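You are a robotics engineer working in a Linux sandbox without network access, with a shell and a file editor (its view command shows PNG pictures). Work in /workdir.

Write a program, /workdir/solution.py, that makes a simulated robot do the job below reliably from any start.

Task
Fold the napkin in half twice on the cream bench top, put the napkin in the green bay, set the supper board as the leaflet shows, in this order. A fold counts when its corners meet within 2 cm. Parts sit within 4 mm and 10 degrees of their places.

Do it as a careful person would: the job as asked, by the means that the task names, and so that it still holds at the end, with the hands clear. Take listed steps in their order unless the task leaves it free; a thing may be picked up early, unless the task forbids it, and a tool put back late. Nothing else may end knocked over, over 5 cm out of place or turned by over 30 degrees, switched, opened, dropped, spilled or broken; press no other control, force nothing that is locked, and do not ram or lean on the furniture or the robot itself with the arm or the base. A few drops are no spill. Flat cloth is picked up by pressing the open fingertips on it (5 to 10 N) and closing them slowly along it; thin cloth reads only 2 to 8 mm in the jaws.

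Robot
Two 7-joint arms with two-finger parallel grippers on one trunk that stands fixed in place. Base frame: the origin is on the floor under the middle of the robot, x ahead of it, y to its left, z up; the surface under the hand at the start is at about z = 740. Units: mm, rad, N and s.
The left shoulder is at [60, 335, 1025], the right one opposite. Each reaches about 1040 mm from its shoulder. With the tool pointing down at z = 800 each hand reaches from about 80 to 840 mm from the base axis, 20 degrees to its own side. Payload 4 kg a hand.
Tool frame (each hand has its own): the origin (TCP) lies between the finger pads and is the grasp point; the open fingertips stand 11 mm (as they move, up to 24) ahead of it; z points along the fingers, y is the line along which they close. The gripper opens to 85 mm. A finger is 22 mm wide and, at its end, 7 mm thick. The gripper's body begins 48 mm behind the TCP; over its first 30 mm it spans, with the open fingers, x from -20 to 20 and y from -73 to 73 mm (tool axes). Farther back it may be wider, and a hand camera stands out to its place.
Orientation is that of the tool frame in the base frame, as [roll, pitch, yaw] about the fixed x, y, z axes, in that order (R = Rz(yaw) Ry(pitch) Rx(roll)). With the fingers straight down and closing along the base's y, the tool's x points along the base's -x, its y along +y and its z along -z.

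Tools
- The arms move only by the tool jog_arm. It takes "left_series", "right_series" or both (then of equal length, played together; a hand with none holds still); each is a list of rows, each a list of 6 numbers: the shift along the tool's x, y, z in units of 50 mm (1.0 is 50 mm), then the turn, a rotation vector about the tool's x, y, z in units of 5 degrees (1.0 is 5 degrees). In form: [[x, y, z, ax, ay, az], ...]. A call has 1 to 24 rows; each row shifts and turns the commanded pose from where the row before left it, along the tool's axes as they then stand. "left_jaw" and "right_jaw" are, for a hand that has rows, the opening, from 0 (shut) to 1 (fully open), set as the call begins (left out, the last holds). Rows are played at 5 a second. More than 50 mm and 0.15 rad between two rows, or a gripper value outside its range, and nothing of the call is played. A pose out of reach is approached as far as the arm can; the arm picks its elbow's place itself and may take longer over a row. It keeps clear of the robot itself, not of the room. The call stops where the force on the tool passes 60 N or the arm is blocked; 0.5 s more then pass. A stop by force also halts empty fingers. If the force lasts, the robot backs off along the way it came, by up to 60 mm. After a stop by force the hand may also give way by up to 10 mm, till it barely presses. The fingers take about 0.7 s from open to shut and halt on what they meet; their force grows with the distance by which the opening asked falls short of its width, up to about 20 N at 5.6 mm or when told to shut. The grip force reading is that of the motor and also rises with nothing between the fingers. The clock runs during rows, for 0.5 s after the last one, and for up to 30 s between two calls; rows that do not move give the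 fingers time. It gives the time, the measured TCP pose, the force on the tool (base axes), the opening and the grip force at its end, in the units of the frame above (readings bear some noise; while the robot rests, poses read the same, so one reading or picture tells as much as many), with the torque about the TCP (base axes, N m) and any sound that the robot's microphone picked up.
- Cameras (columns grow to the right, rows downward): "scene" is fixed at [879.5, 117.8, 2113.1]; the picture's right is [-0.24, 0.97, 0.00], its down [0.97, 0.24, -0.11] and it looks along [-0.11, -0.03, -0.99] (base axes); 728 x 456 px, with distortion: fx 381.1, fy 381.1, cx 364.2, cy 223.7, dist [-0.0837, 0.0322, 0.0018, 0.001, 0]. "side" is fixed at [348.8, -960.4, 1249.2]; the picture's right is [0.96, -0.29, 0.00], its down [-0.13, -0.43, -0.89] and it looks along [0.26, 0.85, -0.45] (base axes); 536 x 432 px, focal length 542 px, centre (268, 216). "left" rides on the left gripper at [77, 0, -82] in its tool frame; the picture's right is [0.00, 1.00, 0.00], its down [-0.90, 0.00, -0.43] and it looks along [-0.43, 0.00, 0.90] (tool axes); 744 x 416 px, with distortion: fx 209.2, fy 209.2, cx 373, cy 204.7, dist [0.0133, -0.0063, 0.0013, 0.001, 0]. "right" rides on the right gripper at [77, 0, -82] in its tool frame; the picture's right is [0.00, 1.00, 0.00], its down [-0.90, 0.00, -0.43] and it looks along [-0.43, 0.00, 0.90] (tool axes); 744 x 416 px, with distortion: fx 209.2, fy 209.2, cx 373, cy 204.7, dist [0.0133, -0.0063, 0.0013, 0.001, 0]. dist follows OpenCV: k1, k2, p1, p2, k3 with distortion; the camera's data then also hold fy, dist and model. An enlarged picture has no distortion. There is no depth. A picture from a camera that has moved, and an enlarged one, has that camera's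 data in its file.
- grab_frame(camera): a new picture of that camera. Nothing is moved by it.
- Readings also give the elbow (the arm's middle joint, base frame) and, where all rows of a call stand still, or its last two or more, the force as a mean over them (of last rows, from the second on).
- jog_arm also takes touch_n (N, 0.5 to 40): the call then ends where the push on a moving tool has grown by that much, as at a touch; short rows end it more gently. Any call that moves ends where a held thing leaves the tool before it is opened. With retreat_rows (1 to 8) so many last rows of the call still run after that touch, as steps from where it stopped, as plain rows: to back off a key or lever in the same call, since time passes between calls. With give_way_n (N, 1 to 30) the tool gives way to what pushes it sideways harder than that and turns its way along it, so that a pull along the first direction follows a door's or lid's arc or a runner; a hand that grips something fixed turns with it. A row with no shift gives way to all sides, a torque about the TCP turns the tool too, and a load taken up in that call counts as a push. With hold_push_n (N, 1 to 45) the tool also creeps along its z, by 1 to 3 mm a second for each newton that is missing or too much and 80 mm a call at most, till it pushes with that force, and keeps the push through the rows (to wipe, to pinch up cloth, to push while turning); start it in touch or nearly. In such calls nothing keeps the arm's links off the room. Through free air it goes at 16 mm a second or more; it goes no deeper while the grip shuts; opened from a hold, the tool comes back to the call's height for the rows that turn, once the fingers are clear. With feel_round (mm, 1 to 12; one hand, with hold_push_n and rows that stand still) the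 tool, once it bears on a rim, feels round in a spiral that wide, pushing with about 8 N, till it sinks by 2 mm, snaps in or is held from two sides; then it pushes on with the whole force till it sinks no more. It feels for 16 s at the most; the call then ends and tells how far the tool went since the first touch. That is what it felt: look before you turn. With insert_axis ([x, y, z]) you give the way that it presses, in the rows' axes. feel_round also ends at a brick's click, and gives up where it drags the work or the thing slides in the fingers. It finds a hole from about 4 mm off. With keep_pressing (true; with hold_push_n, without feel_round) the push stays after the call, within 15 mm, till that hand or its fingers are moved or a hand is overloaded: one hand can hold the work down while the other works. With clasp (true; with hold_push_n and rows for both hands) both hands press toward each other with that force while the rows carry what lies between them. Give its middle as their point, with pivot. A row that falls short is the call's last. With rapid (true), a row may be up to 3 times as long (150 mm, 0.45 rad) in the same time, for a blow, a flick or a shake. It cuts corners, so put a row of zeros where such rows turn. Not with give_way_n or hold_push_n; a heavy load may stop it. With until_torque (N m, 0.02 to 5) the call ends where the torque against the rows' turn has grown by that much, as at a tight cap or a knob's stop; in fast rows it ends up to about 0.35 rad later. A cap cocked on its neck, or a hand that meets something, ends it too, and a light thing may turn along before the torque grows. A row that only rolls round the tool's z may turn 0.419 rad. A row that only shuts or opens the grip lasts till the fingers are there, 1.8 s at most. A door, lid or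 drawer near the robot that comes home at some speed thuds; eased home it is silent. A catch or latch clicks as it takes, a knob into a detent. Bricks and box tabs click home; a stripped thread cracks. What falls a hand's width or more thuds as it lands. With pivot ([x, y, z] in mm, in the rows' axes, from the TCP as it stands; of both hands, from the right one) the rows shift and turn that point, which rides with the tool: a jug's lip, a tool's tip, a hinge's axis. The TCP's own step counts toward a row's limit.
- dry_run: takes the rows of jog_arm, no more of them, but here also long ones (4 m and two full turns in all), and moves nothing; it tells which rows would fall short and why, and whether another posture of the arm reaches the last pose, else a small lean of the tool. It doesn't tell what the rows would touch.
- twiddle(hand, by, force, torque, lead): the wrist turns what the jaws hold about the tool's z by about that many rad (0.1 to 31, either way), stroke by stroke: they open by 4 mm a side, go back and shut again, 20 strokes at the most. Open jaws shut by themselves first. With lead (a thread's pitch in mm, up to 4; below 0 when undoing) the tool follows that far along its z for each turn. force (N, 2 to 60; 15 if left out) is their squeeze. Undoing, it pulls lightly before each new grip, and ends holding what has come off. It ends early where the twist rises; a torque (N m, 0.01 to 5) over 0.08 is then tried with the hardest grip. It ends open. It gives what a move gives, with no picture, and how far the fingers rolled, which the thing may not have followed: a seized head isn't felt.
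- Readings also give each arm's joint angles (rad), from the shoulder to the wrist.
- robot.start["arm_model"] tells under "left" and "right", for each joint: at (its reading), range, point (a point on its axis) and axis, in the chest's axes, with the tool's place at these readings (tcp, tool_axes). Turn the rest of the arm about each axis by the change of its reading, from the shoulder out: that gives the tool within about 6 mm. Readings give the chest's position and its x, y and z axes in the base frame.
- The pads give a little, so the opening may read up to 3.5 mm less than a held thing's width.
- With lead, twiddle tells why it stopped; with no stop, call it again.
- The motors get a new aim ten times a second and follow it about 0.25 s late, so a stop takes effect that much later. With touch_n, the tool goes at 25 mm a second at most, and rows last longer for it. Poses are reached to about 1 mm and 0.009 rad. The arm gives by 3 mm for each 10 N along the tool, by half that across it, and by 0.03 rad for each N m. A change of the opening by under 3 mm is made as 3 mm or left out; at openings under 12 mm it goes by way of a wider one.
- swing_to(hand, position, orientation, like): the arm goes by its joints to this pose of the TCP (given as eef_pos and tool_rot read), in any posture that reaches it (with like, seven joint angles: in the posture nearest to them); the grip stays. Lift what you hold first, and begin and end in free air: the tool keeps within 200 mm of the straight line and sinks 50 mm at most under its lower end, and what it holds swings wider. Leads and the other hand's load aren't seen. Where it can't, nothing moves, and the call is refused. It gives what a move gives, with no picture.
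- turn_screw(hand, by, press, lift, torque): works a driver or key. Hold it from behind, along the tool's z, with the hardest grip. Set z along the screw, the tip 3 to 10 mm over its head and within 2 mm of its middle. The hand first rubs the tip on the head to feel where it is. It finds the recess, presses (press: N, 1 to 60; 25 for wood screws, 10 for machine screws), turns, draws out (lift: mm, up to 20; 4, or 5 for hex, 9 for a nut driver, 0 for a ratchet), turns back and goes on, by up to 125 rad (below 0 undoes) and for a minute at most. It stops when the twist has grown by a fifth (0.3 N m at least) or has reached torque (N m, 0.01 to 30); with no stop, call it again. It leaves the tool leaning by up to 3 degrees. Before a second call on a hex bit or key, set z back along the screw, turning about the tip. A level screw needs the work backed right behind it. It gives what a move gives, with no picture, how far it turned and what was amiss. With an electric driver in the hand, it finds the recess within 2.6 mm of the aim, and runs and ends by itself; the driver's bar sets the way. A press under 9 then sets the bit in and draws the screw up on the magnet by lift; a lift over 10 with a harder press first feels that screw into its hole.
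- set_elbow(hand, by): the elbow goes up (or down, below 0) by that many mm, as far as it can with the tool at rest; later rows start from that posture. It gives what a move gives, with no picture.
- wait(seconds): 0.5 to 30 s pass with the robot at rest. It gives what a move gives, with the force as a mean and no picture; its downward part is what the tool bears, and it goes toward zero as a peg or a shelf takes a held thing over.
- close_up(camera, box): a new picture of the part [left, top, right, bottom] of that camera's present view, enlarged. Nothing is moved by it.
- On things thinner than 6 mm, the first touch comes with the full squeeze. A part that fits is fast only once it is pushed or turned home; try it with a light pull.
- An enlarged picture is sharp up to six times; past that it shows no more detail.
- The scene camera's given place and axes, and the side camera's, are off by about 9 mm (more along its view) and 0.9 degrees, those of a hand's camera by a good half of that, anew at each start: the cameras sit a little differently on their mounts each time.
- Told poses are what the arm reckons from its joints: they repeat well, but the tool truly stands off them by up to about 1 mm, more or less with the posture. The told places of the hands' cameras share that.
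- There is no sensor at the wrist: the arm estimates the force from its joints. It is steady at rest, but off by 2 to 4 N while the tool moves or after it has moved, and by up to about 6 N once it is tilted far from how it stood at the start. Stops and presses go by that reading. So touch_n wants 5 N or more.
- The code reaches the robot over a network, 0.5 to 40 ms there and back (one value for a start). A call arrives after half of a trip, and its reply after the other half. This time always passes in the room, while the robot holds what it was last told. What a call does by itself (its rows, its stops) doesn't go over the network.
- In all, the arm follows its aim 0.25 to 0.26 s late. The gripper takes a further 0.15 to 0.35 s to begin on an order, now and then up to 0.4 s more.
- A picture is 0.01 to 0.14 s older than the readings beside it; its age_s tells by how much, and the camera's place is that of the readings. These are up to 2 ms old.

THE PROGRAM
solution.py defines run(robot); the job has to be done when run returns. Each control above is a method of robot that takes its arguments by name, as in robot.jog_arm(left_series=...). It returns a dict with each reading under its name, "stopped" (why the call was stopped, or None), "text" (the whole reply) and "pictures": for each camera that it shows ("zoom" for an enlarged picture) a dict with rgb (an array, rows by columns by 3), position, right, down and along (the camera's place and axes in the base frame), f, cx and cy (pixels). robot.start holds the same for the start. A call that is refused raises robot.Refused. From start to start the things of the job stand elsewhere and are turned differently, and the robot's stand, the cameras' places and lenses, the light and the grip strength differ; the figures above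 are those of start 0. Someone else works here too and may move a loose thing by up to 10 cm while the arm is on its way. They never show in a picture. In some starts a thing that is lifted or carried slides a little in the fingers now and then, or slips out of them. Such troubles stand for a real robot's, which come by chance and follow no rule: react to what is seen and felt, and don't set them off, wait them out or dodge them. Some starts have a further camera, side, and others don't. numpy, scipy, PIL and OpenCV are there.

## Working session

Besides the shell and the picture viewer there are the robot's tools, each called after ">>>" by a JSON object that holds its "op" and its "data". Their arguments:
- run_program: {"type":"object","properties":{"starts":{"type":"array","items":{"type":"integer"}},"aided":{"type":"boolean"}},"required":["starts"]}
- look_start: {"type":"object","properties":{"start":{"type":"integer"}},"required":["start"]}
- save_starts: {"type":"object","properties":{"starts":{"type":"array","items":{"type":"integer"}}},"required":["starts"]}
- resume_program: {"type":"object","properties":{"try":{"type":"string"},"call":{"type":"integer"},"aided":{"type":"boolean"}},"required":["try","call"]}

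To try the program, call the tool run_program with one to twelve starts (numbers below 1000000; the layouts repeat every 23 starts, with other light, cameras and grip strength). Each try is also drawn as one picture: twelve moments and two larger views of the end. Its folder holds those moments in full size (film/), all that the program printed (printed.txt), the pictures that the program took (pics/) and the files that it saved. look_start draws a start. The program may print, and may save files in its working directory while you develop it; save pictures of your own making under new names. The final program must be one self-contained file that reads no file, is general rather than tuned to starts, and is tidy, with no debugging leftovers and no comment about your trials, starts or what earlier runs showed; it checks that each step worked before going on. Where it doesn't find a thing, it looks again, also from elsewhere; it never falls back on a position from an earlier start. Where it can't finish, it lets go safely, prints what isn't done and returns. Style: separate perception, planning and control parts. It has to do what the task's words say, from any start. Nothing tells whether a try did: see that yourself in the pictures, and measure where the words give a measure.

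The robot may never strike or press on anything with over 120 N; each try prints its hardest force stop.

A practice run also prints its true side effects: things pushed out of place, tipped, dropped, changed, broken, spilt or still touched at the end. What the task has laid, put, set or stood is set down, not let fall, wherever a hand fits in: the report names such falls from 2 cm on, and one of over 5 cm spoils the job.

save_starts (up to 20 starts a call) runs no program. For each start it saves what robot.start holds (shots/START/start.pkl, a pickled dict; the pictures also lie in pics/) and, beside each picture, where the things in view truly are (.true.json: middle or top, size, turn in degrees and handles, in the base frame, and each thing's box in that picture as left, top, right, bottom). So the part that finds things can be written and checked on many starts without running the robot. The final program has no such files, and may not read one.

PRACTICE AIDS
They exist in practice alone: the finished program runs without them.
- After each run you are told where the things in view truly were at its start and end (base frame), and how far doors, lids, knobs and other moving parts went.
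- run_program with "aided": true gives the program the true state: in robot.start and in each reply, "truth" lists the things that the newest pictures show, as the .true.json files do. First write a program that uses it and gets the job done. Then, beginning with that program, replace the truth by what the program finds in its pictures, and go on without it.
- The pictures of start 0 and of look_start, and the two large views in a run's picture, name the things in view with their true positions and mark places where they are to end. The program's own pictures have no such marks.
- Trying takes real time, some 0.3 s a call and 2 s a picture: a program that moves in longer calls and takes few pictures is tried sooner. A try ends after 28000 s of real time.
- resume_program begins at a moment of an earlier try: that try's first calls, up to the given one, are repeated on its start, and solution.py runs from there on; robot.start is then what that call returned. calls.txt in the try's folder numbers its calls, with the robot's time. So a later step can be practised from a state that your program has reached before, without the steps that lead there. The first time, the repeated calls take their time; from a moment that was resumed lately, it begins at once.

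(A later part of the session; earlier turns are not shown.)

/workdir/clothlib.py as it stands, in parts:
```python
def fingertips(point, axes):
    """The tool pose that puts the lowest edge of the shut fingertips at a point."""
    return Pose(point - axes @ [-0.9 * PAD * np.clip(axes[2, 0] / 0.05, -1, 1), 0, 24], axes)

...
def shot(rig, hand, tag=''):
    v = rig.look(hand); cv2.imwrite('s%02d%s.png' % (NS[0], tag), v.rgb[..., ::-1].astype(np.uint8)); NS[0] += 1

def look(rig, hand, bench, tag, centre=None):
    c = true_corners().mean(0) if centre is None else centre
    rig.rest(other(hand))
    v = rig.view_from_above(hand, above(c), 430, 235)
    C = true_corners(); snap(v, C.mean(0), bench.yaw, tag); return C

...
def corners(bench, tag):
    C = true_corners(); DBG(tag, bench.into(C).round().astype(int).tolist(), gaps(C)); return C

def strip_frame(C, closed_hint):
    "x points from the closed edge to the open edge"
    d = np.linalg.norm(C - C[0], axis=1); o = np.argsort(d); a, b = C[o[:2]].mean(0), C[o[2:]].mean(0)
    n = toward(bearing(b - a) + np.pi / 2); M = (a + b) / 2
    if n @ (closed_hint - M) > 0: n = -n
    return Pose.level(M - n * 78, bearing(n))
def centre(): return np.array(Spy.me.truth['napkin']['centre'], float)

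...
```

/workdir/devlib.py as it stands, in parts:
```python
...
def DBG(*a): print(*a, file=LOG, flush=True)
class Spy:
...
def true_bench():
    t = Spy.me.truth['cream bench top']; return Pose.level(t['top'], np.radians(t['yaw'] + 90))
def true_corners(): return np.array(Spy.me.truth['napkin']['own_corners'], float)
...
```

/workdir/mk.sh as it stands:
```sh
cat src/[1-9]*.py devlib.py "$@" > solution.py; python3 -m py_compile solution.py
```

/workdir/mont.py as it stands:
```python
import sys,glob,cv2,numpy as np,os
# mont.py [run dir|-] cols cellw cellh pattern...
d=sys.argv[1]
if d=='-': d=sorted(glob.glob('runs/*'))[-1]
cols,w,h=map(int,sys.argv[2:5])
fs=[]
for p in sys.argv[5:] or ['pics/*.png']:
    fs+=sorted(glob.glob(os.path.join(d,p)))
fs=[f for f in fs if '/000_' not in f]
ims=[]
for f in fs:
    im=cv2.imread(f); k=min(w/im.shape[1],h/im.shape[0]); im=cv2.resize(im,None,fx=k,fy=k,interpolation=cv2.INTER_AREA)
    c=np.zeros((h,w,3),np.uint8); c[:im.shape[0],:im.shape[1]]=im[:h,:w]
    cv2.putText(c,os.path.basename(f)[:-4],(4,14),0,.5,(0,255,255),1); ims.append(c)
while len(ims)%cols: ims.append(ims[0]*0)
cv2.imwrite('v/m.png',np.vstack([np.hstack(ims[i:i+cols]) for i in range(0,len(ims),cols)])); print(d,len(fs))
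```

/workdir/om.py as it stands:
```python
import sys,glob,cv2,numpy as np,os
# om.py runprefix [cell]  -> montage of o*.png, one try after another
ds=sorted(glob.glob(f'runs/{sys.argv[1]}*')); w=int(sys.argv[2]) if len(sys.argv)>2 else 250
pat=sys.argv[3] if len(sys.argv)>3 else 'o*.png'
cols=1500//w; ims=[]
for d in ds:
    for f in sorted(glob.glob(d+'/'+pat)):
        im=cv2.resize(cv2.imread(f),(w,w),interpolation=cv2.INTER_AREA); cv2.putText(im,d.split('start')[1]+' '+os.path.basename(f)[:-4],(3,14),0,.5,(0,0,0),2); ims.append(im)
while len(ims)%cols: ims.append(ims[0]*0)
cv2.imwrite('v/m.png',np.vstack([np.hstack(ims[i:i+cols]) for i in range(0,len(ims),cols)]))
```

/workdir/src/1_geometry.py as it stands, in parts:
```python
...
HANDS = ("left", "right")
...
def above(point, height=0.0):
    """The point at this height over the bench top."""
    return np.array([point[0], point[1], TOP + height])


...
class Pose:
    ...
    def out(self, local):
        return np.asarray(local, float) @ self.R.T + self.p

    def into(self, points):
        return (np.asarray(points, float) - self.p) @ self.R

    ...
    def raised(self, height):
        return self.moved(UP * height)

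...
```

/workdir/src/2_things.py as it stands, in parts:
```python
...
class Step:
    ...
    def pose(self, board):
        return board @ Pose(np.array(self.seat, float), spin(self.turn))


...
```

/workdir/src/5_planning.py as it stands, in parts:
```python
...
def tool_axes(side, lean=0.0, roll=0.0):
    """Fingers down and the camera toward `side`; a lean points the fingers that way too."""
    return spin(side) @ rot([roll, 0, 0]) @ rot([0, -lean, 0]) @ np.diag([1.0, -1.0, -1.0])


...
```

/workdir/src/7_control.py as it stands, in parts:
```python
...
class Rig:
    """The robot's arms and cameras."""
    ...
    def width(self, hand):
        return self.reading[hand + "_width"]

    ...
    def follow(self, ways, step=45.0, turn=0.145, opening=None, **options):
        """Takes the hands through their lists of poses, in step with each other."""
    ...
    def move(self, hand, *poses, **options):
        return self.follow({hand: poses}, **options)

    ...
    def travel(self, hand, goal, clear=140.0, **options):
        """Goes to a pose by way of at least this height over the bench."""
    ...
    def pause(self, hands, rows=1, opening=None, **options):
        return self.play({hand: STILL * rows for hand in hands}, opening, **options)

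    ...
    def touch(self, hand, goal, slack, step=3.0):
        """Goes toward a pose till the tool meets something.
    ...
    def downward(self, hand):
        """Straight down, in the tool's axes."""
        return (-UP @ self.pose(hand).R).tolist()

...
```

View /workdir/v/m.png

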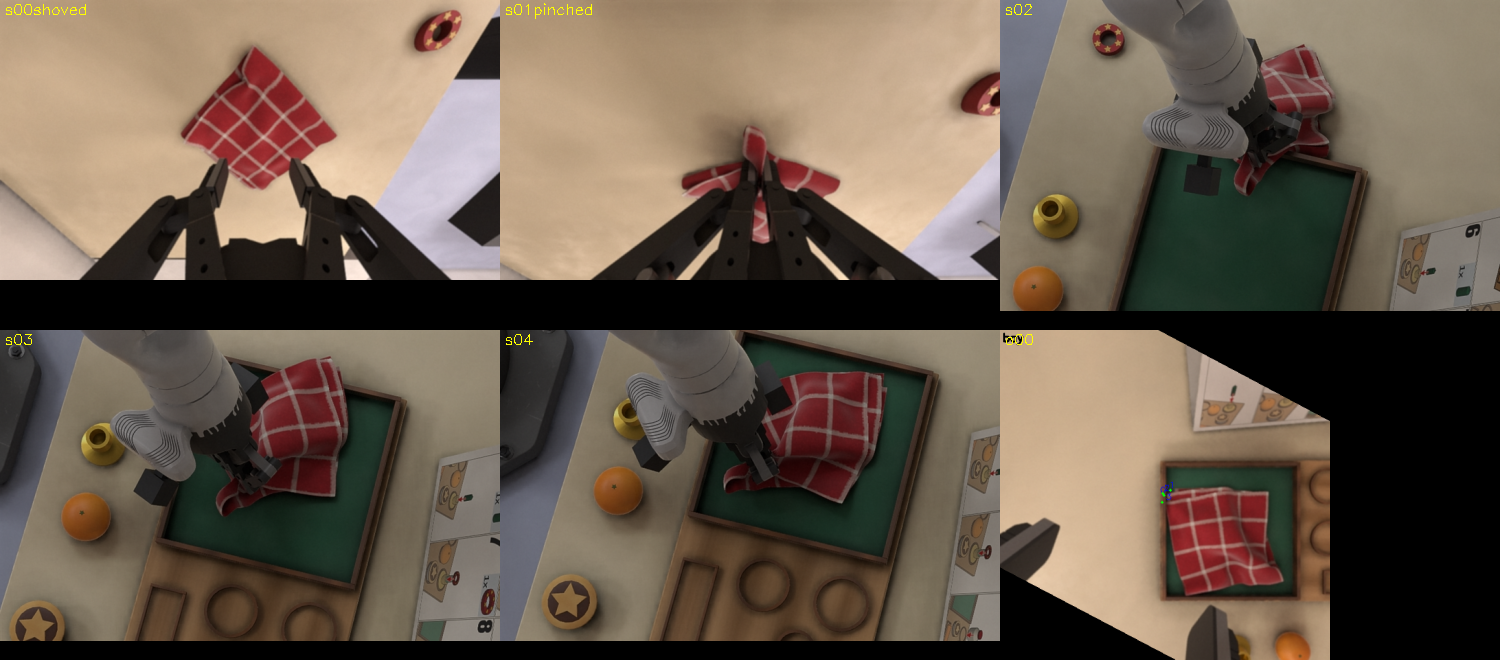

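```bash
cd /workdir
grep -n close_up runs/041_start18/calls.txt | tail -9 | tr '\n' ' '
cat > exp.py <<'E'
def run(robot):
    rig = Rig(Spy(robot)); rig.look('scene'); bench = true_bench()
    weak, strong = 'right', 'left'
    C = corners(bench, 'start'); S = strip_frame(C, centre())
    def log(tag, hand): 
        rig.look(hand); L = S.into(true_corners()); DBG(tag, rig.width(hand), rig.reading[hand + '_ft_force'][2], L.round().astype(int).tolist())
    log('start', strong)
    for hand, p, lean in ((strong, S.out([60, 0, 0]), -.1), (weak, S.out([-52, 0, 0]), .4)):
        R = tool_axes(S.yaw, lean)
        rig.travel(hand, fingertips(above(p, 60), R), opening=70)
        rig.move(hand, fingertips(above(p, 14), R), step=25)
        rig.touch(hand, fingertips(above(p, -10), R), 20, step=3)
        hold = dict(hold_push_n=10, insert_axis=rig.downward(hand))
        rig.pause([hand], 2, **hold); log('press', hand)
        for o in (45, 25, 15, 8) if hand == strong else (8,):
            rig.pause([hand], 2, opening=o, **hold); log(o, hand)
        rig.move(hand, fingertips(above(p, 6), R), step=6); log('up', hand)
    shot(rig, weak)
    for z in (40, 60):
        rig.follow({h: [rig.pose(h).raised(z)] for h in HANDS}, step=20); log('lift', weak); shot(rig, weak)
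    rig.pause(HANDS, 4, opening=0); log('shut', weak); DBG(rig.width(strong)); shot(rig, weak)
E
sh mk.sh clothlib.py exp.py
```

```text
119:119 200.3 s close_up 123:123 200.6 s close_up 132:132 214.9 s close_up 141:141 229.7 s close_up 155:155 258.2 s close_up 158:158 261.3 s close_up 161:161 264.5 s close_up 164:164 269.6 s close_up 171:171 284.4 s close_up 
```

>>> {"op": "resume_program", "data": {"try": "040_start18", "call": 119, "aided": true}}

```text
start 18: the program ran to its end; ended at 244 s after 43 calls; force stops 0; side effects: napkin is still touched; picture: runs/046_start18/film.png
truly, at the start (base frame, mm): napkin middle [682.0, 228.0, 756.0], its own corners [[714.0, 276.0, 741.0], [754.0, 191.0, 743.0], [693.0, 154.0, 741.0], [586.0, 336.0, 741.0]], 33% lying open; cream bench top top [840.0, -70.0, 740.0], turned -90.0 degrees; green bay top [730.0, -140.0, 752.0], turned -90.0 degrees; milk bottle middle [878.0, -549.0, 786.0], turned 5.0 degrees; candle holder middle [545.0, -153.0, 757.0], turned 11.0 degrees; clementine middle [553.0, -233.0, 760.0], turned -90.0 degrees; mince pie middle [537.0, -352.0, 751.0], turned -63.0 degrees; mince pie middle [782.0, -513.0, 751.0], turned 120.0 degrees; candle middle [610.0, -549.0, 766.0], turned -123.0 degrees; candle ring middle [545.0, 40.0, 744.0], turned 165.0 degrees; carrot middle [656.0, -494.0, 749.0], turned 1.0 degrees; candle rest middle [555.0, -490.0, 748.0], turned -90.0 degrees; supper board middle [730.0, -240.0, 753.0], turned -90.0 degrees
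truly, at the end (base frame, mm): napkin middle [631.0, 279.0, 788.0], its own corners [[711.0, 222.0, 741.0], [704.0, 347.0, 741.0], [711.0, 348.0, 741.0], [714.0, 226.0, 742.0]], 23% lying open; cream bench top top [840.0, -70.0, 740.0], turned -90.0 degrees; green bay top [730.0, -140.0, 752.0], turned -90.0 degrees; milk bottle middle [878.0, -549.0, 786.0], turned 5.0 degrees; candle holder middle [545.0, -153.0, 757.0], turned 11.0 degrees; clementine middle [553.0, -233.0, 760.0], turned -90.0 degrees; mince pie middle [537.0, -352.0, 751.0], turned -63.0 degrees; mince pie middle [782.0, -513.0, 751.0], turned 120.0 degrees; candle middle [610.0, -549.0, 766.0], turned -123.0 degrees; candle ring middle [545.0, 40.0, 744.0], turned 165.0 degrees; carrot middle [656.0, -494.0, 749.0], turned 1.0 degrees
```

```bash
cd /workdir; cat runs/046*/log.txt; python3 mont.py - 2 744 416 's*.png'
```

```text
start [[-118, 199, 1], [-158, 509, 1], [-154, 515, 1], [-116, 202, 8]] {'21': 7, '30': 8}
start 22.4 1.3 [[77, -158, 1], [76, 154, 1], [80, 160, 1], [79, -156, 8]]
press 71.2 7.8 [[77, -158, 1], [76, 154, 1], [80, 160, 1], [79, -156, 8]]
45 46.0 10.2 [[88, -146, 1], [86, 141, 1], [92, 147, 1], [92, -142, 7]]
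25 23.2 11.0 [[98, -131, 1], [95, 128, 1], [101, 133, 1], [101, -127, 7]]
15 14.0 9.2 [[101, -125, 1], [100, 119, 1], [107, 124, 1], [104, -121, 7]]
8 11.2 10.1 [[103, -122, 1], [101, 118, 1], [108, 123, 1], [106, -119, 7]]
up 10.8 5.7 [[103, -119, 1], [101, 118, 1], [108, 123, 1], [105, -115, 7]]
press 71.6 7.6 [[103, -119, 1], [102, 119, 1], [109, 123, 1], [105, -115, 6]]
8 8.4 10.9 [[81, -127, 1], [82, 123, 1], [88, 129, 1], [83, -122, 5]]
up 7.2 7.8 [[81, -127, 1], [81, 123, 1], [87, 129, 1], [83, -122, 5]]
lift 6.4 -2.3 [[76, -120, 1], [79, 118, 1], [86, 119, 1], [78, -116, 7]]
lift 6.4 -3.7 [[77, -65, 1], [87, 61, 1], [94, 62, 1], [81, -61, 2]]
shut 2.4 -3.8 [[77, -65, 1], [86, 60, 1], [93, 60, 1], [81, -61, 2]]
8.4
runs/046_start18 4
```

View /workdir/v/m.png

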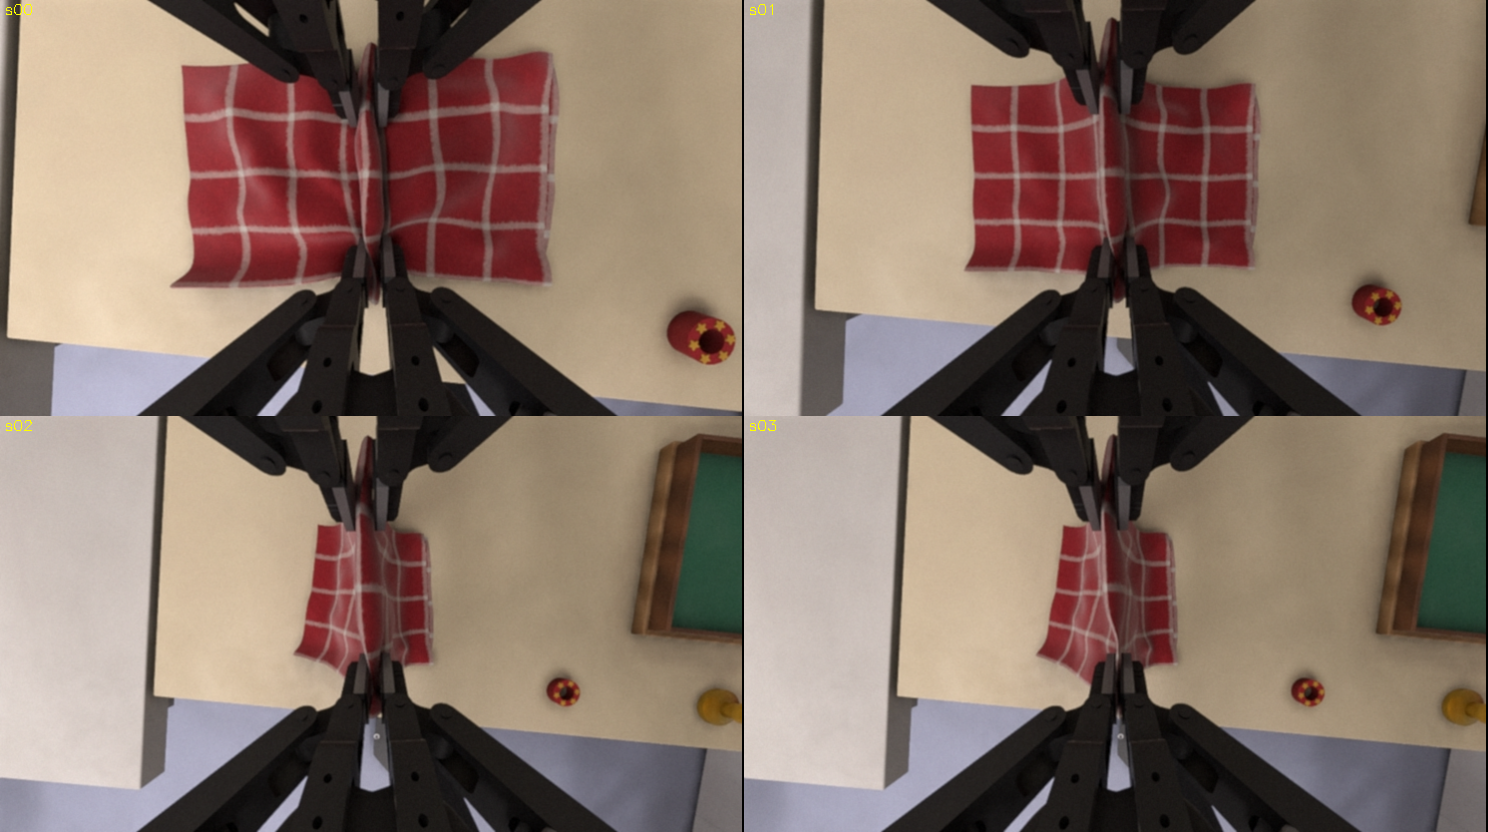

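```bash
cd /workdir
python3 om.py 013 190; sed -n '/^def run/,$p' runs/013_start0/solution.py; cat runs/013_start0/printed.txt | head -20
```

```text
def run(robot):
    g=Rig(robot); B=Bench(g.truth['cream bench top']); k=layout(g); h='right' if k in(5,19) else 'left'
    V=lambda x,y,z=0: at(B.W(x,y),z); D=lambda a: np.radians(a)+B.yaw
    def L(tag=''):
        c=np.mean(g.truth['napkin']['own_corners'],0); c=B.L(c); return look(g,h,B,B.W(-130,max(c[1],360)),tag=tag)
    C=L()
    drag(g,h,C[3],[V(-200,450,25),V(-50,440,25),V(110,300,25),V(110,300,3)],[D(60),D(10),D(-25),D(-25)]); unpinch(g,h); C=L()
    u=unit(at(C[2]-C[0],0)); Q=at(C[0]+u*430,25)
    drag(g,h,C[2],[Q,at(Q,3)],[ang(u)]*2); unpinch(g,h); C=L()
    d,fr=inward(g,C[0])
    if fr>.5: print('hidden'); return
    drag(g,h,C[0],[V(-280,210,20),V(-280,210,3)],[D(-135)]*2); unpinch(g,h); C=L()
    drag(g,h,C[3],[V(-5,205,20),V(-5,205,3)],[D(-45)]*2); unpinch(g,h); C=L()
    for it in range(7):
        c,q=square(C,312); dfc=[(q[i]@q[i]-(C[i,:2]-c)@q[i])/np.linalg.norm(q[i]) for i in range(4)]; err=np.linalg.norm(C[:,:2]-c-q,axis=1)
        if err.max()<5: break
        i=int(np.argmax(err+dfc)); d,fr=inward(g,C[i]); T=at(c+q[i]*1.04,0)
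        slide2(g,h,C[i]+d*24,T+d*24); C=L('s%d'%i)
    if err.max()>14: return
    var=k%3
    # fold: left edge (1,2) onto right edge (0,3)
    for a,b,o in ((2,3,1),(1,0,2)):
        if a==2: C0=C.copy()
        u=unit(at(C0[b]-C0[a],0)); v=unit(at(C0[o]-C0[a],0))
        if var==0:
            if a==2: P=C[a]+u*30+v*16
            else: P=C[a]+inward(g,C[a])[0]*33
            Q=C[b]-u*30+v*16; R=level(g,h,[at(P,740),at(Q,740)],ang(u)); R1=R
            fold_move(g,h,at(P,740),at(Q,740),R,R1,110); C=L('f')
        elif var==1:
            if a==2: P=C[a]+u*30+v*16
            else: P=C[a]+inward(g,C[a])[0]*33
            Q=C[b]-u*30+v*16; R=level(g,h,[at(P,740),at(Q,740)],ang(u)); R1=rot(np.cross([0,0,1],u)*.7)@R
            fold_move(g,h,at(P,740),at(Q,740),R,R1,60,end=10); C=L('f')
        else:
            P=(C[1]+C[2])/2+u*30; Q=(C[0]+C[3])/2-u*30; R=level(g,h,[at(P,740),at(Q,740)],ang(u))
            fold_move(g,h,at(P,740),at(Q,740),R,R,140); C=L('m'); break
0  -121,287,0 -73,222,1 -173,140,4 -220,386,1 787.0 0.35
1  -94,283,0 -193,285,1 -47,503,2 146,266,2 793.0 0.56
2  -52,304,1 -229,533,1 -12,737,10 182,502,4 764.0 0.89
3  -301,189,1 -311,479,1 -6,516,1 1,203,4 758.0 0.9
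4  -279,164,1 -289,471,1 24,477,1 20,173,6 759.0 0.93
5 s3 -278,159,1 -283,465,1 27,481,1 35,166,1 748.0 0.96
  GO short 4.265517170160591 [-0.35, 1.18, 0.05, 0.61, -0.23, 0.95, 0.43] [-0.354, 1.175, 0.04, 0.611, -0.216, 0.941, 0.422] None
6 f -265,166,1 -143,424,1 42,188,6 48,188,1 761.0 0.56
7 f -268,150,1 -242,219,3 10,257,3 42,194,1 769.0 0.46
```

View /workdir/v/m.png

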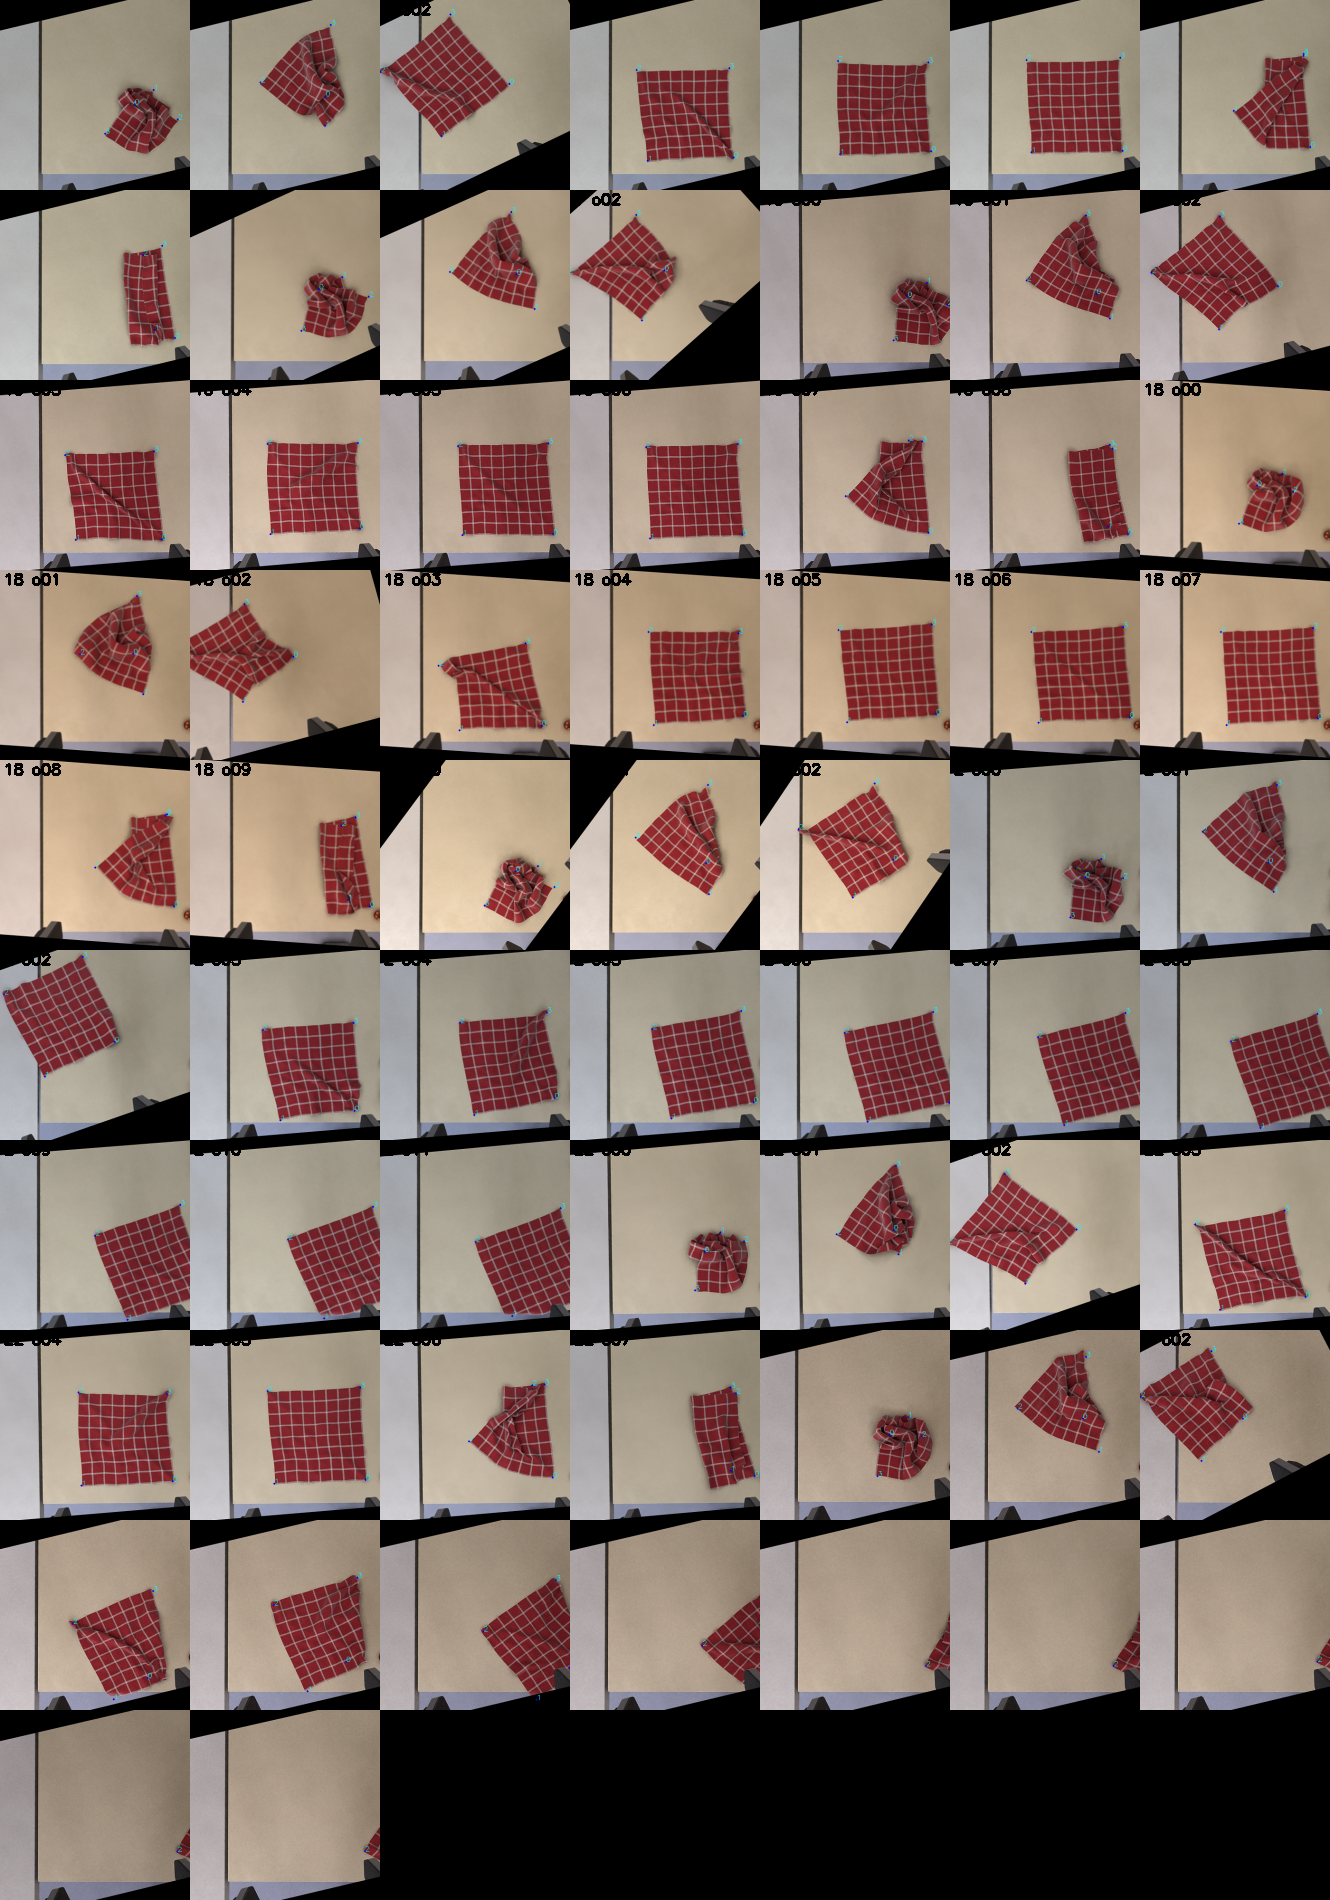

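```bash
cd /workdir && ls runs/013_start0/pics | head -20; cat runs/013_start0/pics/$(ls runs/013_start0/pics | grep zoom | grep json | head -1); ls runs/0[0-2]*/o*.json | wc -l; cat dev_load.py; sed -n 83,215p src/3_perception.py
```

```text
000_left.json
000_left.png
000_right.json
000_right.png
000_scene.json
000_scene.png
000_side.json
000_side.png
005_zoom.json
005_zoom.png
021_zoom.json
021_zoom.png
036_zoom.json
036_zoom.png
054_zoom.json
054_zoom.png
069_zoom.json
069_zoom.png
080_zoom.json
080_zoom.png
{"position": [603.6, 464.1, 1199.7], "right": [0.2334, -0.9724, -0.0004], "down": [-0.9723, -0.2334, 0.0074], "along": [-0.0072, -0.0013, -1.0], "f": 319.6, "cx": 375.3, "cy": 316.8, "age_s": 0.115}220
import glob, json, pickle, cv2, numpy as np
src=''.join(open(f).read() for f in sorted(glob.glob('/workdir/src/[1-9]*.py')))
exec(compile(src,'all','exec'))
np.set_printoptions(precision=2,suppress=True,linewidth=200)
def pic(path):
    j=json.load(open(path.replace('.png','.json'))); j['rgb']=cv2.imread(path)[:,:,::-1].copy(); return j
def undist(p):
    if 'dist' not in p: return p
    K=np.array([[p['f'],0,p['cx']],[0,p.get('fy',p['f']),p['cy']],[0,0,1]]); q=dict(p); q['rgb']=cv2.undistort(p['rgb'],K,np.array(p['dist'],float)); q.pop('dist'); return q

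# ---------------------------------------------------------------- bench and board

def find_board(view):
    """The rough pose of the board from its square green bay, or None."""
    best, best_area = None, 0.8 * (2 * BAY_HALF) ** 2
    for contour in cv2.findContours(view.mask("green"), cv2.RETR_EXTERNAL, cv2.CHAIN_APPROX_NONE)[0]:
        outline = view.ground(contour[:, 0], TOP + DECK + 5)[:, :2].astype(np.float32)
        middle, sides, degrees = cv2.minAreaRect(outline)
        area = cv2.contourArea(outline)
        if area > best_area and max(abs(side - 2 * BAY_HALF) for side in sides) < 22:
            best, best_area = (middle, np.radians(degrees)), area
    if best is None:
        return None

    def wood(yaw):
        points = grid(Pose.level(above(best[0]) + 205 * toward(yaw), yaw, DECK), 90, 90, 10)
        red, yellow = view.sample(view.red, points), view.sample(view.yellow, points)
        return np.mean((red > 0.15) & (red < 0.5) & (yellow > 0.19))

    yaw = max(best[1] + np.arange(4) * np.pi / 2, key=wood)
    if wood(yaw) < 0.45:
        return None
    return Pose.level(above(best[0]) - BAY_MIDDLE[0] * toward(yaw), yaw)


def bench_colour(view, board):
    """The usual colour round the board, which is that of the bench top."""
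    points = grid(board, 380, 260, 8)
    local = np.abs(board.into(points))
    outside = (local[..., 0] > BOARD_HALF[0] + 20) | (local[..., 1] > BOARD_HALF[1] + 20)
    red, yellow, light = (view.sample(image, points)[outside]
                          for image in (view.red, view.yellow, view.light))
    usable = light > np.nanmedian(light) - 0.25
    colours = np.c_[red[usable], yellow[usable]]
    colour = np.median(colours, 0)
    for reach in (0.08, 0.04, 0.03):
        near = np.abs(colours - colour).max(1) < reach
        colour = colours[near].mean(0) if near.any() else colour
    return colour


def find_bench(view, board):
    """The bench's frame: x points away from the robot across the top, y along it."""
    red, yellow = bench_colour(view, board)
    cream = ((np.abs(cv2.GaussianBlur(view.red, (0, 0), 1.2) - red) < 0.045)
             & (np.abs(cv2.GaussianBlur(view.yellow, (0, 0), 1.2) - yellow) < 0.05))

    def best_at(yaw, step):
        points = grid(Pose.level(board.p, yaw), 700, 1150, step)
        votes = np.nan_to_num(view.sample(cream, points) - 0.5)
        votes[np.all(np.abs(board.into(points)[..., :2]) < BOARD_HALF, -1)] = 0.5
        size = tuple(int(round(side / step)) for side in BENCH_SIZE[::-1])
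        score = cv2.boxFilter(votes, -1, size, borderType=cv2.BORDER_CONSTANT)
        index = np.unravel_index(np.argmax(score), score.shape)
        shift = [-step / 2 * (1 - count % 2) for count in size[::-1]] + [0]
        return score[index], Pose.level(points[index] + spin(yaw) @ shift, yaw)

    yaws = bearing(board.p) + np.radians(np.arange(-90, 90, 3))
    rough = max((best_at(yaw, 15) for yaw in yaws), key=lambda found: found[0])[1]
    yaws = rough.yaw + np.radians(np.arange(-3, 3.1, 0.5))
    return max((best_at(yaw, 5) for yaw in yaws), key=lambda found: found[0])[1]


def board_edges():
    """Rows of x, y, outward normal, upper and lower height along the board's upright faces."""
    rows = []

    def circle(x, y, radius, sign):
        for normal in lathe(((1, 0),), 40)[:, :2]:
            rows.append([*([x, y] + radius * normal), *(sign * normal), DECK + RIM - 0.4, DECK])

    def box(x, y, half, sign, upper, lower, sides=((1, 0), (0, 1), (-1, 0), (0, -1))):
        for normal in np.array(sides):
            count = int(np.abs(normal[::-1]) @ half / 3.5)
            for along in np.linspace(-0.85, 0.85, count):
                rows.append([*([x, y] + (normal + along * normal[::-1]) * half),
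                             *(sign * normal), upper, lower])

    for x, y, radius in SEAT_RINGS:
        circle(x, y, radius, -1)
        circle(x, y, radius + 3.4, 1)
    box(*SLOT[:2], np.array(SLOT[2:]), -1, DECK + RIM - 0.5, DECK)
    box(*SLOT[:2], np.array(SLOT[2:]) + 3, 1, DECK + RIM - 0.5, DECK)
    box(*BAY_MIDDLE[:2], np.full(2, BAY_HALF), -1, BAY_WALL - 1.5, DECK)
    box(*BAY_MIDDLE[:2], np.full(2, BAY_HALF + 5.7), 1, BAY_WALL - 1.5, DECK, ((1, 0),))
    box(0, 0, np.array(BOARD_HALF), 1, DECK - 2, 0.7)
    return np.array(rows)


BOARD_EDGES = board_edges()


def edge_points(view, board, edges):
    """Where these faces end against the paler surface beside them, and their normals."""
    points = board.out(edges[:, [0, 1, 4]])
    normals = np.c_[edges[:, 2:4], np.zeros(len(edges))] @ board.R.T
    facing = ((view.told.p - points) * normals).sum(1) > 0
    points[facing, 2] = TOP + edges[facing, 5]
    return points, normals


def snap_edges(view, board, reach):
    """The board's edges that show within reach of where they should, and their pixels."""
    points, normals = edge_points(view, board, BOARD_EDGES)
    steps, step = np.linspace(-reach, reach, 31, retstep=True)
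    profile = view.sample(view.red, points[:, None] + normals[:, None] * steps[:, None])
    half = max(1, int(round(0.6 / step)))
    drop = np.nan_to_num(profile[:, :-2 * half] - profile[:, 2 * half:])
    index = drop[:, 1:-1].argmax(1) + 1
    before, peak, after = (drop[np.arange(len(drop)), index + k] for k in (-1, 0, 1))
    fine = np.clip((before - after) / (2 * (before - 2 * peak + after) - 1e-9), -1, 1)
    found = (np.isfinite(profile).all(1) & (peak > 0.04) & (peak >= np.maximum(before, after))
             & (profile.max(1) > 0.2) & (profile.max(1) < 0.6))
    pixels = view.project(points + normals * (steps[index + half] + fine * step)[:, None])
    return BOARD_EDGES[found], pixels[found]


def fit_board(views, board, mount, reaches, free_board=True, free_mount=False):
    """Fits the board's pose, the camera's mount, or both to the edges in these views.

    Returns the board, the mount and how many edge points agree with them.
    """
    state = np.r_[board.p[:2], board.yaw * LEVER, mount]
    free = np.r_[[free_board] * 3, [free_mount] * 6]
    agree = 0

    def apply(values):
        state[free] = values
        for view in views:
            view.remount(state[3:])
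        return Pose.level(state[:2], state[2] / LEVER)
```

```bash
cd /workdir && cat src/8_job_board.py; cat dev_board.py
```

```text
# ======================================================================================
# The job
# ======================================================================================

class Workplace:
    """Finds the bench and the board, and calibrates the hands' cameras on the board."""

    def __init__(self, rig):
        self.rig = rig
        rig.rest(*HANDS)
        rough = self.search_board()
        seats = rough.out([105, 0, DECK])
        self.near, self.far = sorted(HANDS, key=lambda hand: norm(seats - rig.arms[hand].shoulder))
        self.board = self.calibrate(rough)
        self.bench = self.locate_bench()

    def search_board(self):
        rig = self.rig
        board = find_board(rig.look("scene"))
        for hand, side in ((hand, side) for side in (0.0, 0.7, -0.7) for hand in HANDS):
            if board is not None:
                return board
            spot = above(rig.arms[hand].shoulder + 650 * toward(side))
            board = find_board(rig.view_from_above(hand, spot, 520, 600))
            rig.rest(hand)
        raise Failure("the supper board was not found")

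    def overview(self, hand, board):
        """A view of the whole board, from which the camera's colour cast is taken."""
        rig = self.rig
        view = rig.view_from_above(hand, board.p, 420, 200)
        rig.tints[hand] += bench_colour(view, board) - BENCH_COLOUR
        return view

    def calibrate(self, board):
        rig, hand = self.rig, self.near
        for _ in range(3):
            views = [self.overview(hand, board)]
            board = find_board(views[0]) or board
            board, _, _ = fit_board(views, board, rig.mounts[hand], (16, 8))
            seats = board.out([105, 0, DECK])
            views += [rig.view_from_above(hand, seats, 260, 105, turn, lean)
                      for turn, lean in ((0, 0.25), (1.2, 0.1), (-1.2, 0.1))]
            board, mount, agree = fit_board(views, board, rig.mounts[hand], (12, 8, 4, 3, 2), free_mount=True)
            if agree > 700:
                break
        else:
            raise Failure("the hand's camera could not be calibrated on the board")
        rig.mounts[hand] = mount
        rig.rest(hand)
        views = [self.overview(self.far, board), rig.view_from_above(self.far, board.p, 300, 140, lean=0.3)]
        _, mount, agree = fit_board(views, board, np.zeros(6), (16, 10, 6, 3, 2), False, True)
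        if agree > 250:
            rig.mounts[self.far] = mount
        rig.rest(self.far)
        return board

    def locate_bench(self):
        """The bench from the fixed camera, shifted by that camera's error at the board."""
        view = self.rig.look("scene")
        seen = find_board(view) or self.board
        self.rig.tints["scene"] += bench_colour(view, seen) - BENCH_COLOUR
        return find_bench(view, seen).moved(self.board.p - seen.p)

    def refit_board(self, view, hand):
        """Follows the board, which is loose, in a view of a part of it. Returns whether it showed."""
        for reaches, enough in (((3, 2), 90), ((12, 6, 3, 2), 160)):
            board, _, agree = fit_board([view], self.board, self.rig.mounts[hand], reaches)
            DBG("  refit", reaches, agree, board.p - self.board.p)
            if agree > enough:
                self.board = board
                return True
        return False


@dataclass
class Hold:
    """A part in a hand: its pose in the tool, and that pose as the hand's camera alone would have it."""
    step: Step
    plan: Transfer
    shape: Kind
    pose: Pose
    seen: Pose


class Setter:
    """Sets the loose parts on the board."""

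    def __init__(self, place):
        self.place, self.rig = place, place.rig
        self.loose, self.seated, self.phantoms = [], [], []
        self.free_spot = None

    def world(self, without=None):
        parts = [part for part in self.loose + self.seated if part is not without]
        return Surroundings(self.place.bench, self.place.board, parts)

    def add_loose(self, part):
        self.loose = [old for old in self.loose if not same_spot(old, part)] + [part]

    def note(self, view):
        """Brings the list of loose parts up to date with a view."""
        for part in find_parts(view, self.place.board):
            on_bench = np.all(np.abs(self.place.bench.into(part.pose.p)[:2]) < np.array(BENCH_SIZE) / 2 + 10)
            doubtful = part.support < 0.45 and any(same_spot(part, ghost) for ghost in self.phantoms)
            if on_bench and not doubtful and not any(same_spot(part, done) for done in self.seated):
                self.add_loose(part)

    def survey(self, wanted):
        """Looks over the bench from one place after another till the wanted kinds are found."""
        board, bench = self.place.board, self.place.bench
        middle = bench.into(board.p)
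        spots = ((-120, 70), (-40, -240), (-150, -120), (-100, 260), (80, -280), (0, 0), (-150, -330), (60, 300))
        for x, y in spots:
            spot = bench.out(middle + [x, y, 0])
            hand = min(HANDS, key=lambda name: norm(spot - self.rig.arms[name].shoulder)
                       + 150 * (name != self.place.near))
            self.rig.rest(other(hand))
            self.note(self.rig.view_from_above(hand, spot, 400, 230))
            if all(sum(part.kind is kind for part in self.loose) >= wanted.count(kind) for kind in wanted):
                return

    def seat_pose(self, step):
        """Where a part belongs; one that goes on another follows that one's place."""
        pose = step.pose(self.place.board)
        if step.stacked:
            pose.p[:2] = self.seated[-1].pose.p[:2]
        return pose

    def next_stop(self, step, part):
        """The step itself; but a part that may lie askew on the board is first stood on the bench."""
        board = self.place.board
        if (self.free_spot is None or not floor_height(board, part.pose.p)
                or norm(part.pose.p - step.pose(board).p) < 2.0 or part.pose.p[2] > TOP + DECK + RIM):
            return step
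        return Step(step.kind, tuple(board.into(self.free_spot.p)), play=0, turn=self.free_spot.yaw - board.yaw)

    def sight(self, hand, part):
        """A close look at a resting part. Returns it as it lies, or None if it isn't there."""
        view = self.rig.look(hand, surround(part, 17))
        return with_star_turn(view, track_part(view, part, resting_motions(part.kind)))

    def approach(self, step):
        """Brings a hand over the part, as it lies when the hand gets there.

        Returns the part, the step that it takes next, and the plan for that.
        """
        rig, kind = self.rig, step.kind
        for _ in range(8):
            if not any(part.kind is kind for part in self.loose):
                self.survey([kind])
            part = max((part for part in self.loose if part.kind is kind),
                       key=lambda part: part.support, default=None)
            if part is None:
                break
            plan = plan_transfer(rig.arms, self.world(part), part, self.seat_pose(self.next_stop(step, part)))
            rig.rest(other(plan.hand))
            rig.travel(plan.hand, plan.grasp(part).raised(HOVER), opening=kind.grip_width + SPARE)
            rig.pause([plan.hand])
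            self.loose.remove(part)
            self.note(rig.look(plan.hand, part.pose.p + lathe(((150, 0),), 8)))
            close = self.sight(plan.hand, part)
            DBG("  approach", kind.name, plan.hand, close and (close.pose.p - part.pose.p, round(close.support, 2)))
            if close is not None:
                self.add_loose(close)
                stop, arm = self.next_stop(step, close), {plan.hand: rig.arms[plan.hand]}
                return close, stop, plan_transfer(arm, self.world(close), close, self.seat_pose(stop))
            self.phantoms.append(part)
        raise Failure(f"the {kind.name} was not found")

    def pick(self, step):
        """Takes hold of a part. Returns the hold, or None if that failed."""
        rig, kind = self.rig, step.kind
        part, stop, plan = self.approach(step)
        hand = plan.hand
        rig.travel(hand, plan.grasp(part).raised(HOVER), clear=0)
        rig.move(hand, plan.grasp(part).raised(kind.height - kind.grip_height + 10), step=30)
        rig.pause([hand])
        seen, hold = self.sight(hand, part), None
        if seen is not None and norm(seen.pose.p - part.pose.p) < 3:
            grasp = plan.grasp(part).moved((seen.pose.p - part.pose.p) / 2)
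            rig.touch(hand, grasp, 2, step=4)
            if norm(rig.pose(hand).p - grasp.p) < 4:
                for opening in closing_steps(kind):
                    rig.grip([hand], opening)
                hold = self.measure_hold(stop, plan, part)
        if hold is None:
            DBG("  pick failed", seen and seen.pose.p - part.pose.p, rig.width(hand), rig.pose(hand).p - plan.grasp(part).p)
            self.let_go(hand, kind)
            return None
        self.loose.remove(part)
        if not floor_height(self.place.board, part.pose.p):
            self.free_spot = part.pose
        return hold

    def measure_hold(self, step, plan, part):
        """How a part that still rests on its surface sits between the closed fingers."""
        rig, hand, kind = self.rig, plan.hand, part.kind
        tool = rig.pose(hand)
        if kind is not PIE and abs(rig.width(hand) + 1 - kind.grip_width) > 4:
            return None
        pose = Pose(part.pose.p, spin(plan.pick_yaw))
        shape = squeezed(kind, tool.R[:, 1] @ pose.R, rig.width(hand))
        view = rig.look(hand, surround(part, 12))
        rested = track_part(view, Part(shape, pose), resting_motions(kind))
        DBG("  hold", rig.width(hand), rig.reading[hand + "_grasp_force"], rested and (tool.R.T @ (rested.pose.p - pose.p), round(rested.support, 2)))
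        if rested is None:
            return None
        seen = fit_outlines(view, shape, rested.pose, sliding_motions(kind, tool))
        return Hold(step, plan, shape, tool.inverse() @ rested.pose, tool.inverse() @ seen.pose)

    def still_held(self, hold):
        """Looks at the part in the hand, and takes in how far it has slid."""
        rig, hand, kind = self.rig, hold.plan.hand, hold.step.kind
        rig.pause([hand])
        if kind is not PIE and rig.width(hand) < closing_steps(kind)[-1] + 3:
            DBG("  lost", rig.width(hand), (rig.pose(hand) @ hold.pose).p)
            return False
        tool = rig.pose(hand)
        before = Part(hold.shape, tool @ hold.seen)
        view = rig.look(hand, surround(before, 16))
        motions = sliding_motions(kind, tool)
        now = track_part(view, before, motions)
        if now is None:
            DBG("  lost or unseen", rig.width(hand), (rig.pose(hand) @ hold.pose).p)
            return kind is not PIE
        still = fit_outlines(view, hold.shape, before.pose, motions[1:2], (1.5, 1.0))
        slide = tool.inverse() @ now.pose @ hold.seen.inverse()
        DBG("  held", rig.width(hand), slide.out(hold.seen.p) - hold.seen.p, np.degrees(rotvec(slide.R))[1].round(1), round(now.support, 2), round(still.support, 2), TRUE(kind, tool @ hold.pose, tool))
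        if still.support < 0.7 * now.support:
            hold.pose, hold.seen = slide @ hold.pose, slide @ hold.seen
        return True

    def let_go(self, hand, kind):
        self.rig.grip([hand], kind.grip_width + SPARE)
        self.rig.move(hand, self.rig.pose(hand).raised(HOVER), step=20)
        self.rig.pause([hand])

    def target(self, hold):
        """The tool's pose with the held part in its seat."""
        seat = self.seat_pose(hold.step)
        return Pose(seat.p, spin(seat.yaw + hold.plan.seat_turn)) @ hold.pose.inverse()

    def carry(self, hold):
        """Takes a part, as low as is clear, to just over its seat. Returns whether it is still held."""
        rig, hand, step = self.rig, hold.plan.hand, hold.step
        start = rig.pose(hand)
        rig.move(hand, start.raised(10), step=5)
        if not self.still_held(hold):
            return False
        target = self.target(hold)
        load = np.vstack([gripper_points(step.kind.grip_width), hold.pose.out(footprint(step.kind))])
        hover = target.raised(self.world().carrying_height(start, target, load, step.sink + 14))
        DBG("  lift", hover.p[2] - start.p[2])
        for _ in range(3):
            lifted = Pose(np.r_[rig.pose(hand).p[:2], hover.p[2]], rig.pose(hand).R)
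            stopped = rig.move(hand, lifted, *rig.way(hand, hover, lifted), target.raised(step.sink + 14), step=30)
            if not self.still_held(hold):
                return False
            if not stopped:
                break
        return True

    def lower(self, hold):
        """Lowers a part into its seat, trying a little to each side if it meets the rim."""
        rig, hand, step = self.rig, hold.plan.hand, hold.step
        for x, y in ((0, 0), (0, 0), (1, 0), (-1, 0), (0, 1), (0, -1), (2, 0), (-2, 0), (0, 0)):
            if (x, y) == (0, 0):
                rig.move(hand, self.target(hold).raised(step.sink + 14), step=10)
                if not self.still_held(hold):
                    return
                if step in LEAFLET and not step.stacked:
                    self.place.refit_board(rig.look(hand, self.seat_pose(step).p + lathe(((95, 0),), 8)), hand)
            target = self.target(hold)
            target = target.moved(step.play * flat(target.R @ [x, y, 0]))
            rig.settle(hand, target.raised(step.sink + 4), step=12)
            rig.touch(hand, target.raised(-5.0), 7.0, step=1.5 if step.sink < 10 else 2.5)
            DBG("  gap", (x, y), rig.pose(hand).p - target.p, rig.reading[hand + "_ft_force"])
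            if rig.pose(hand).p[2] - target.p[2] < max(2.8, step.sink / 3) or not step.play:
                return
            rig.move(hand, rig.pose(hand).raised(3))
        rig.touch(hand, self.target(hold), 0)

    def is_seated(self, step, part):
        seat = step.pose(self.place.board)
        turn = wrap(part.pose.yaw - seat.yaw, step.kind.period) if step.kind.period else 0.0
        DBG("  seated", seat.into(part.pose.p), round(np.degrees(turn)), round(part.support, 2))
        return norm(part.pose.p - seat.p) < (3.5 if step.stacked else 2.8) and abs(turn) < np.radians(7)

    def set_part(self, step):
        for _ in range(8):
            hold = self.pick(step)
            if hold is None:
                continue
            hand = hold.plan.hand
            if self.carry(hold):
                self.lower(hold)
            last_seen = self.rig.pose(hand) @ hold.pose
            self.let_go(hand, step.kind)
            part = self.sight(hand, Part(step.kind, self.seat_pose(hold.step)))
            DBG(step.kind.name, self.rig.reading["time"], part is not None)
            if part is not None and self.is_seated(step, part):
                self.seated.append(part)
                return
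            height = floor_height(self.place.board, last_seen.p)
            self.add_loose(part or Part(step.kind, Pose.level(last_seen.p, last_seen.yaw, height), 2.0))
        raise Failure(f"the {step.kind.name} could not be set in its place")

    def set_board(self):
        self.survey([step.kind for step in LEAFLET])
        for step in LEAFLET:
            self.set_part(step)


def run(robot):
    rig = Rig(Spy(robot))
    try:
        place = Workplace(rig)
        Setter(place).set_board()
    except Failure as e:
        print(e)
    rig.rest(*HANDS)
```

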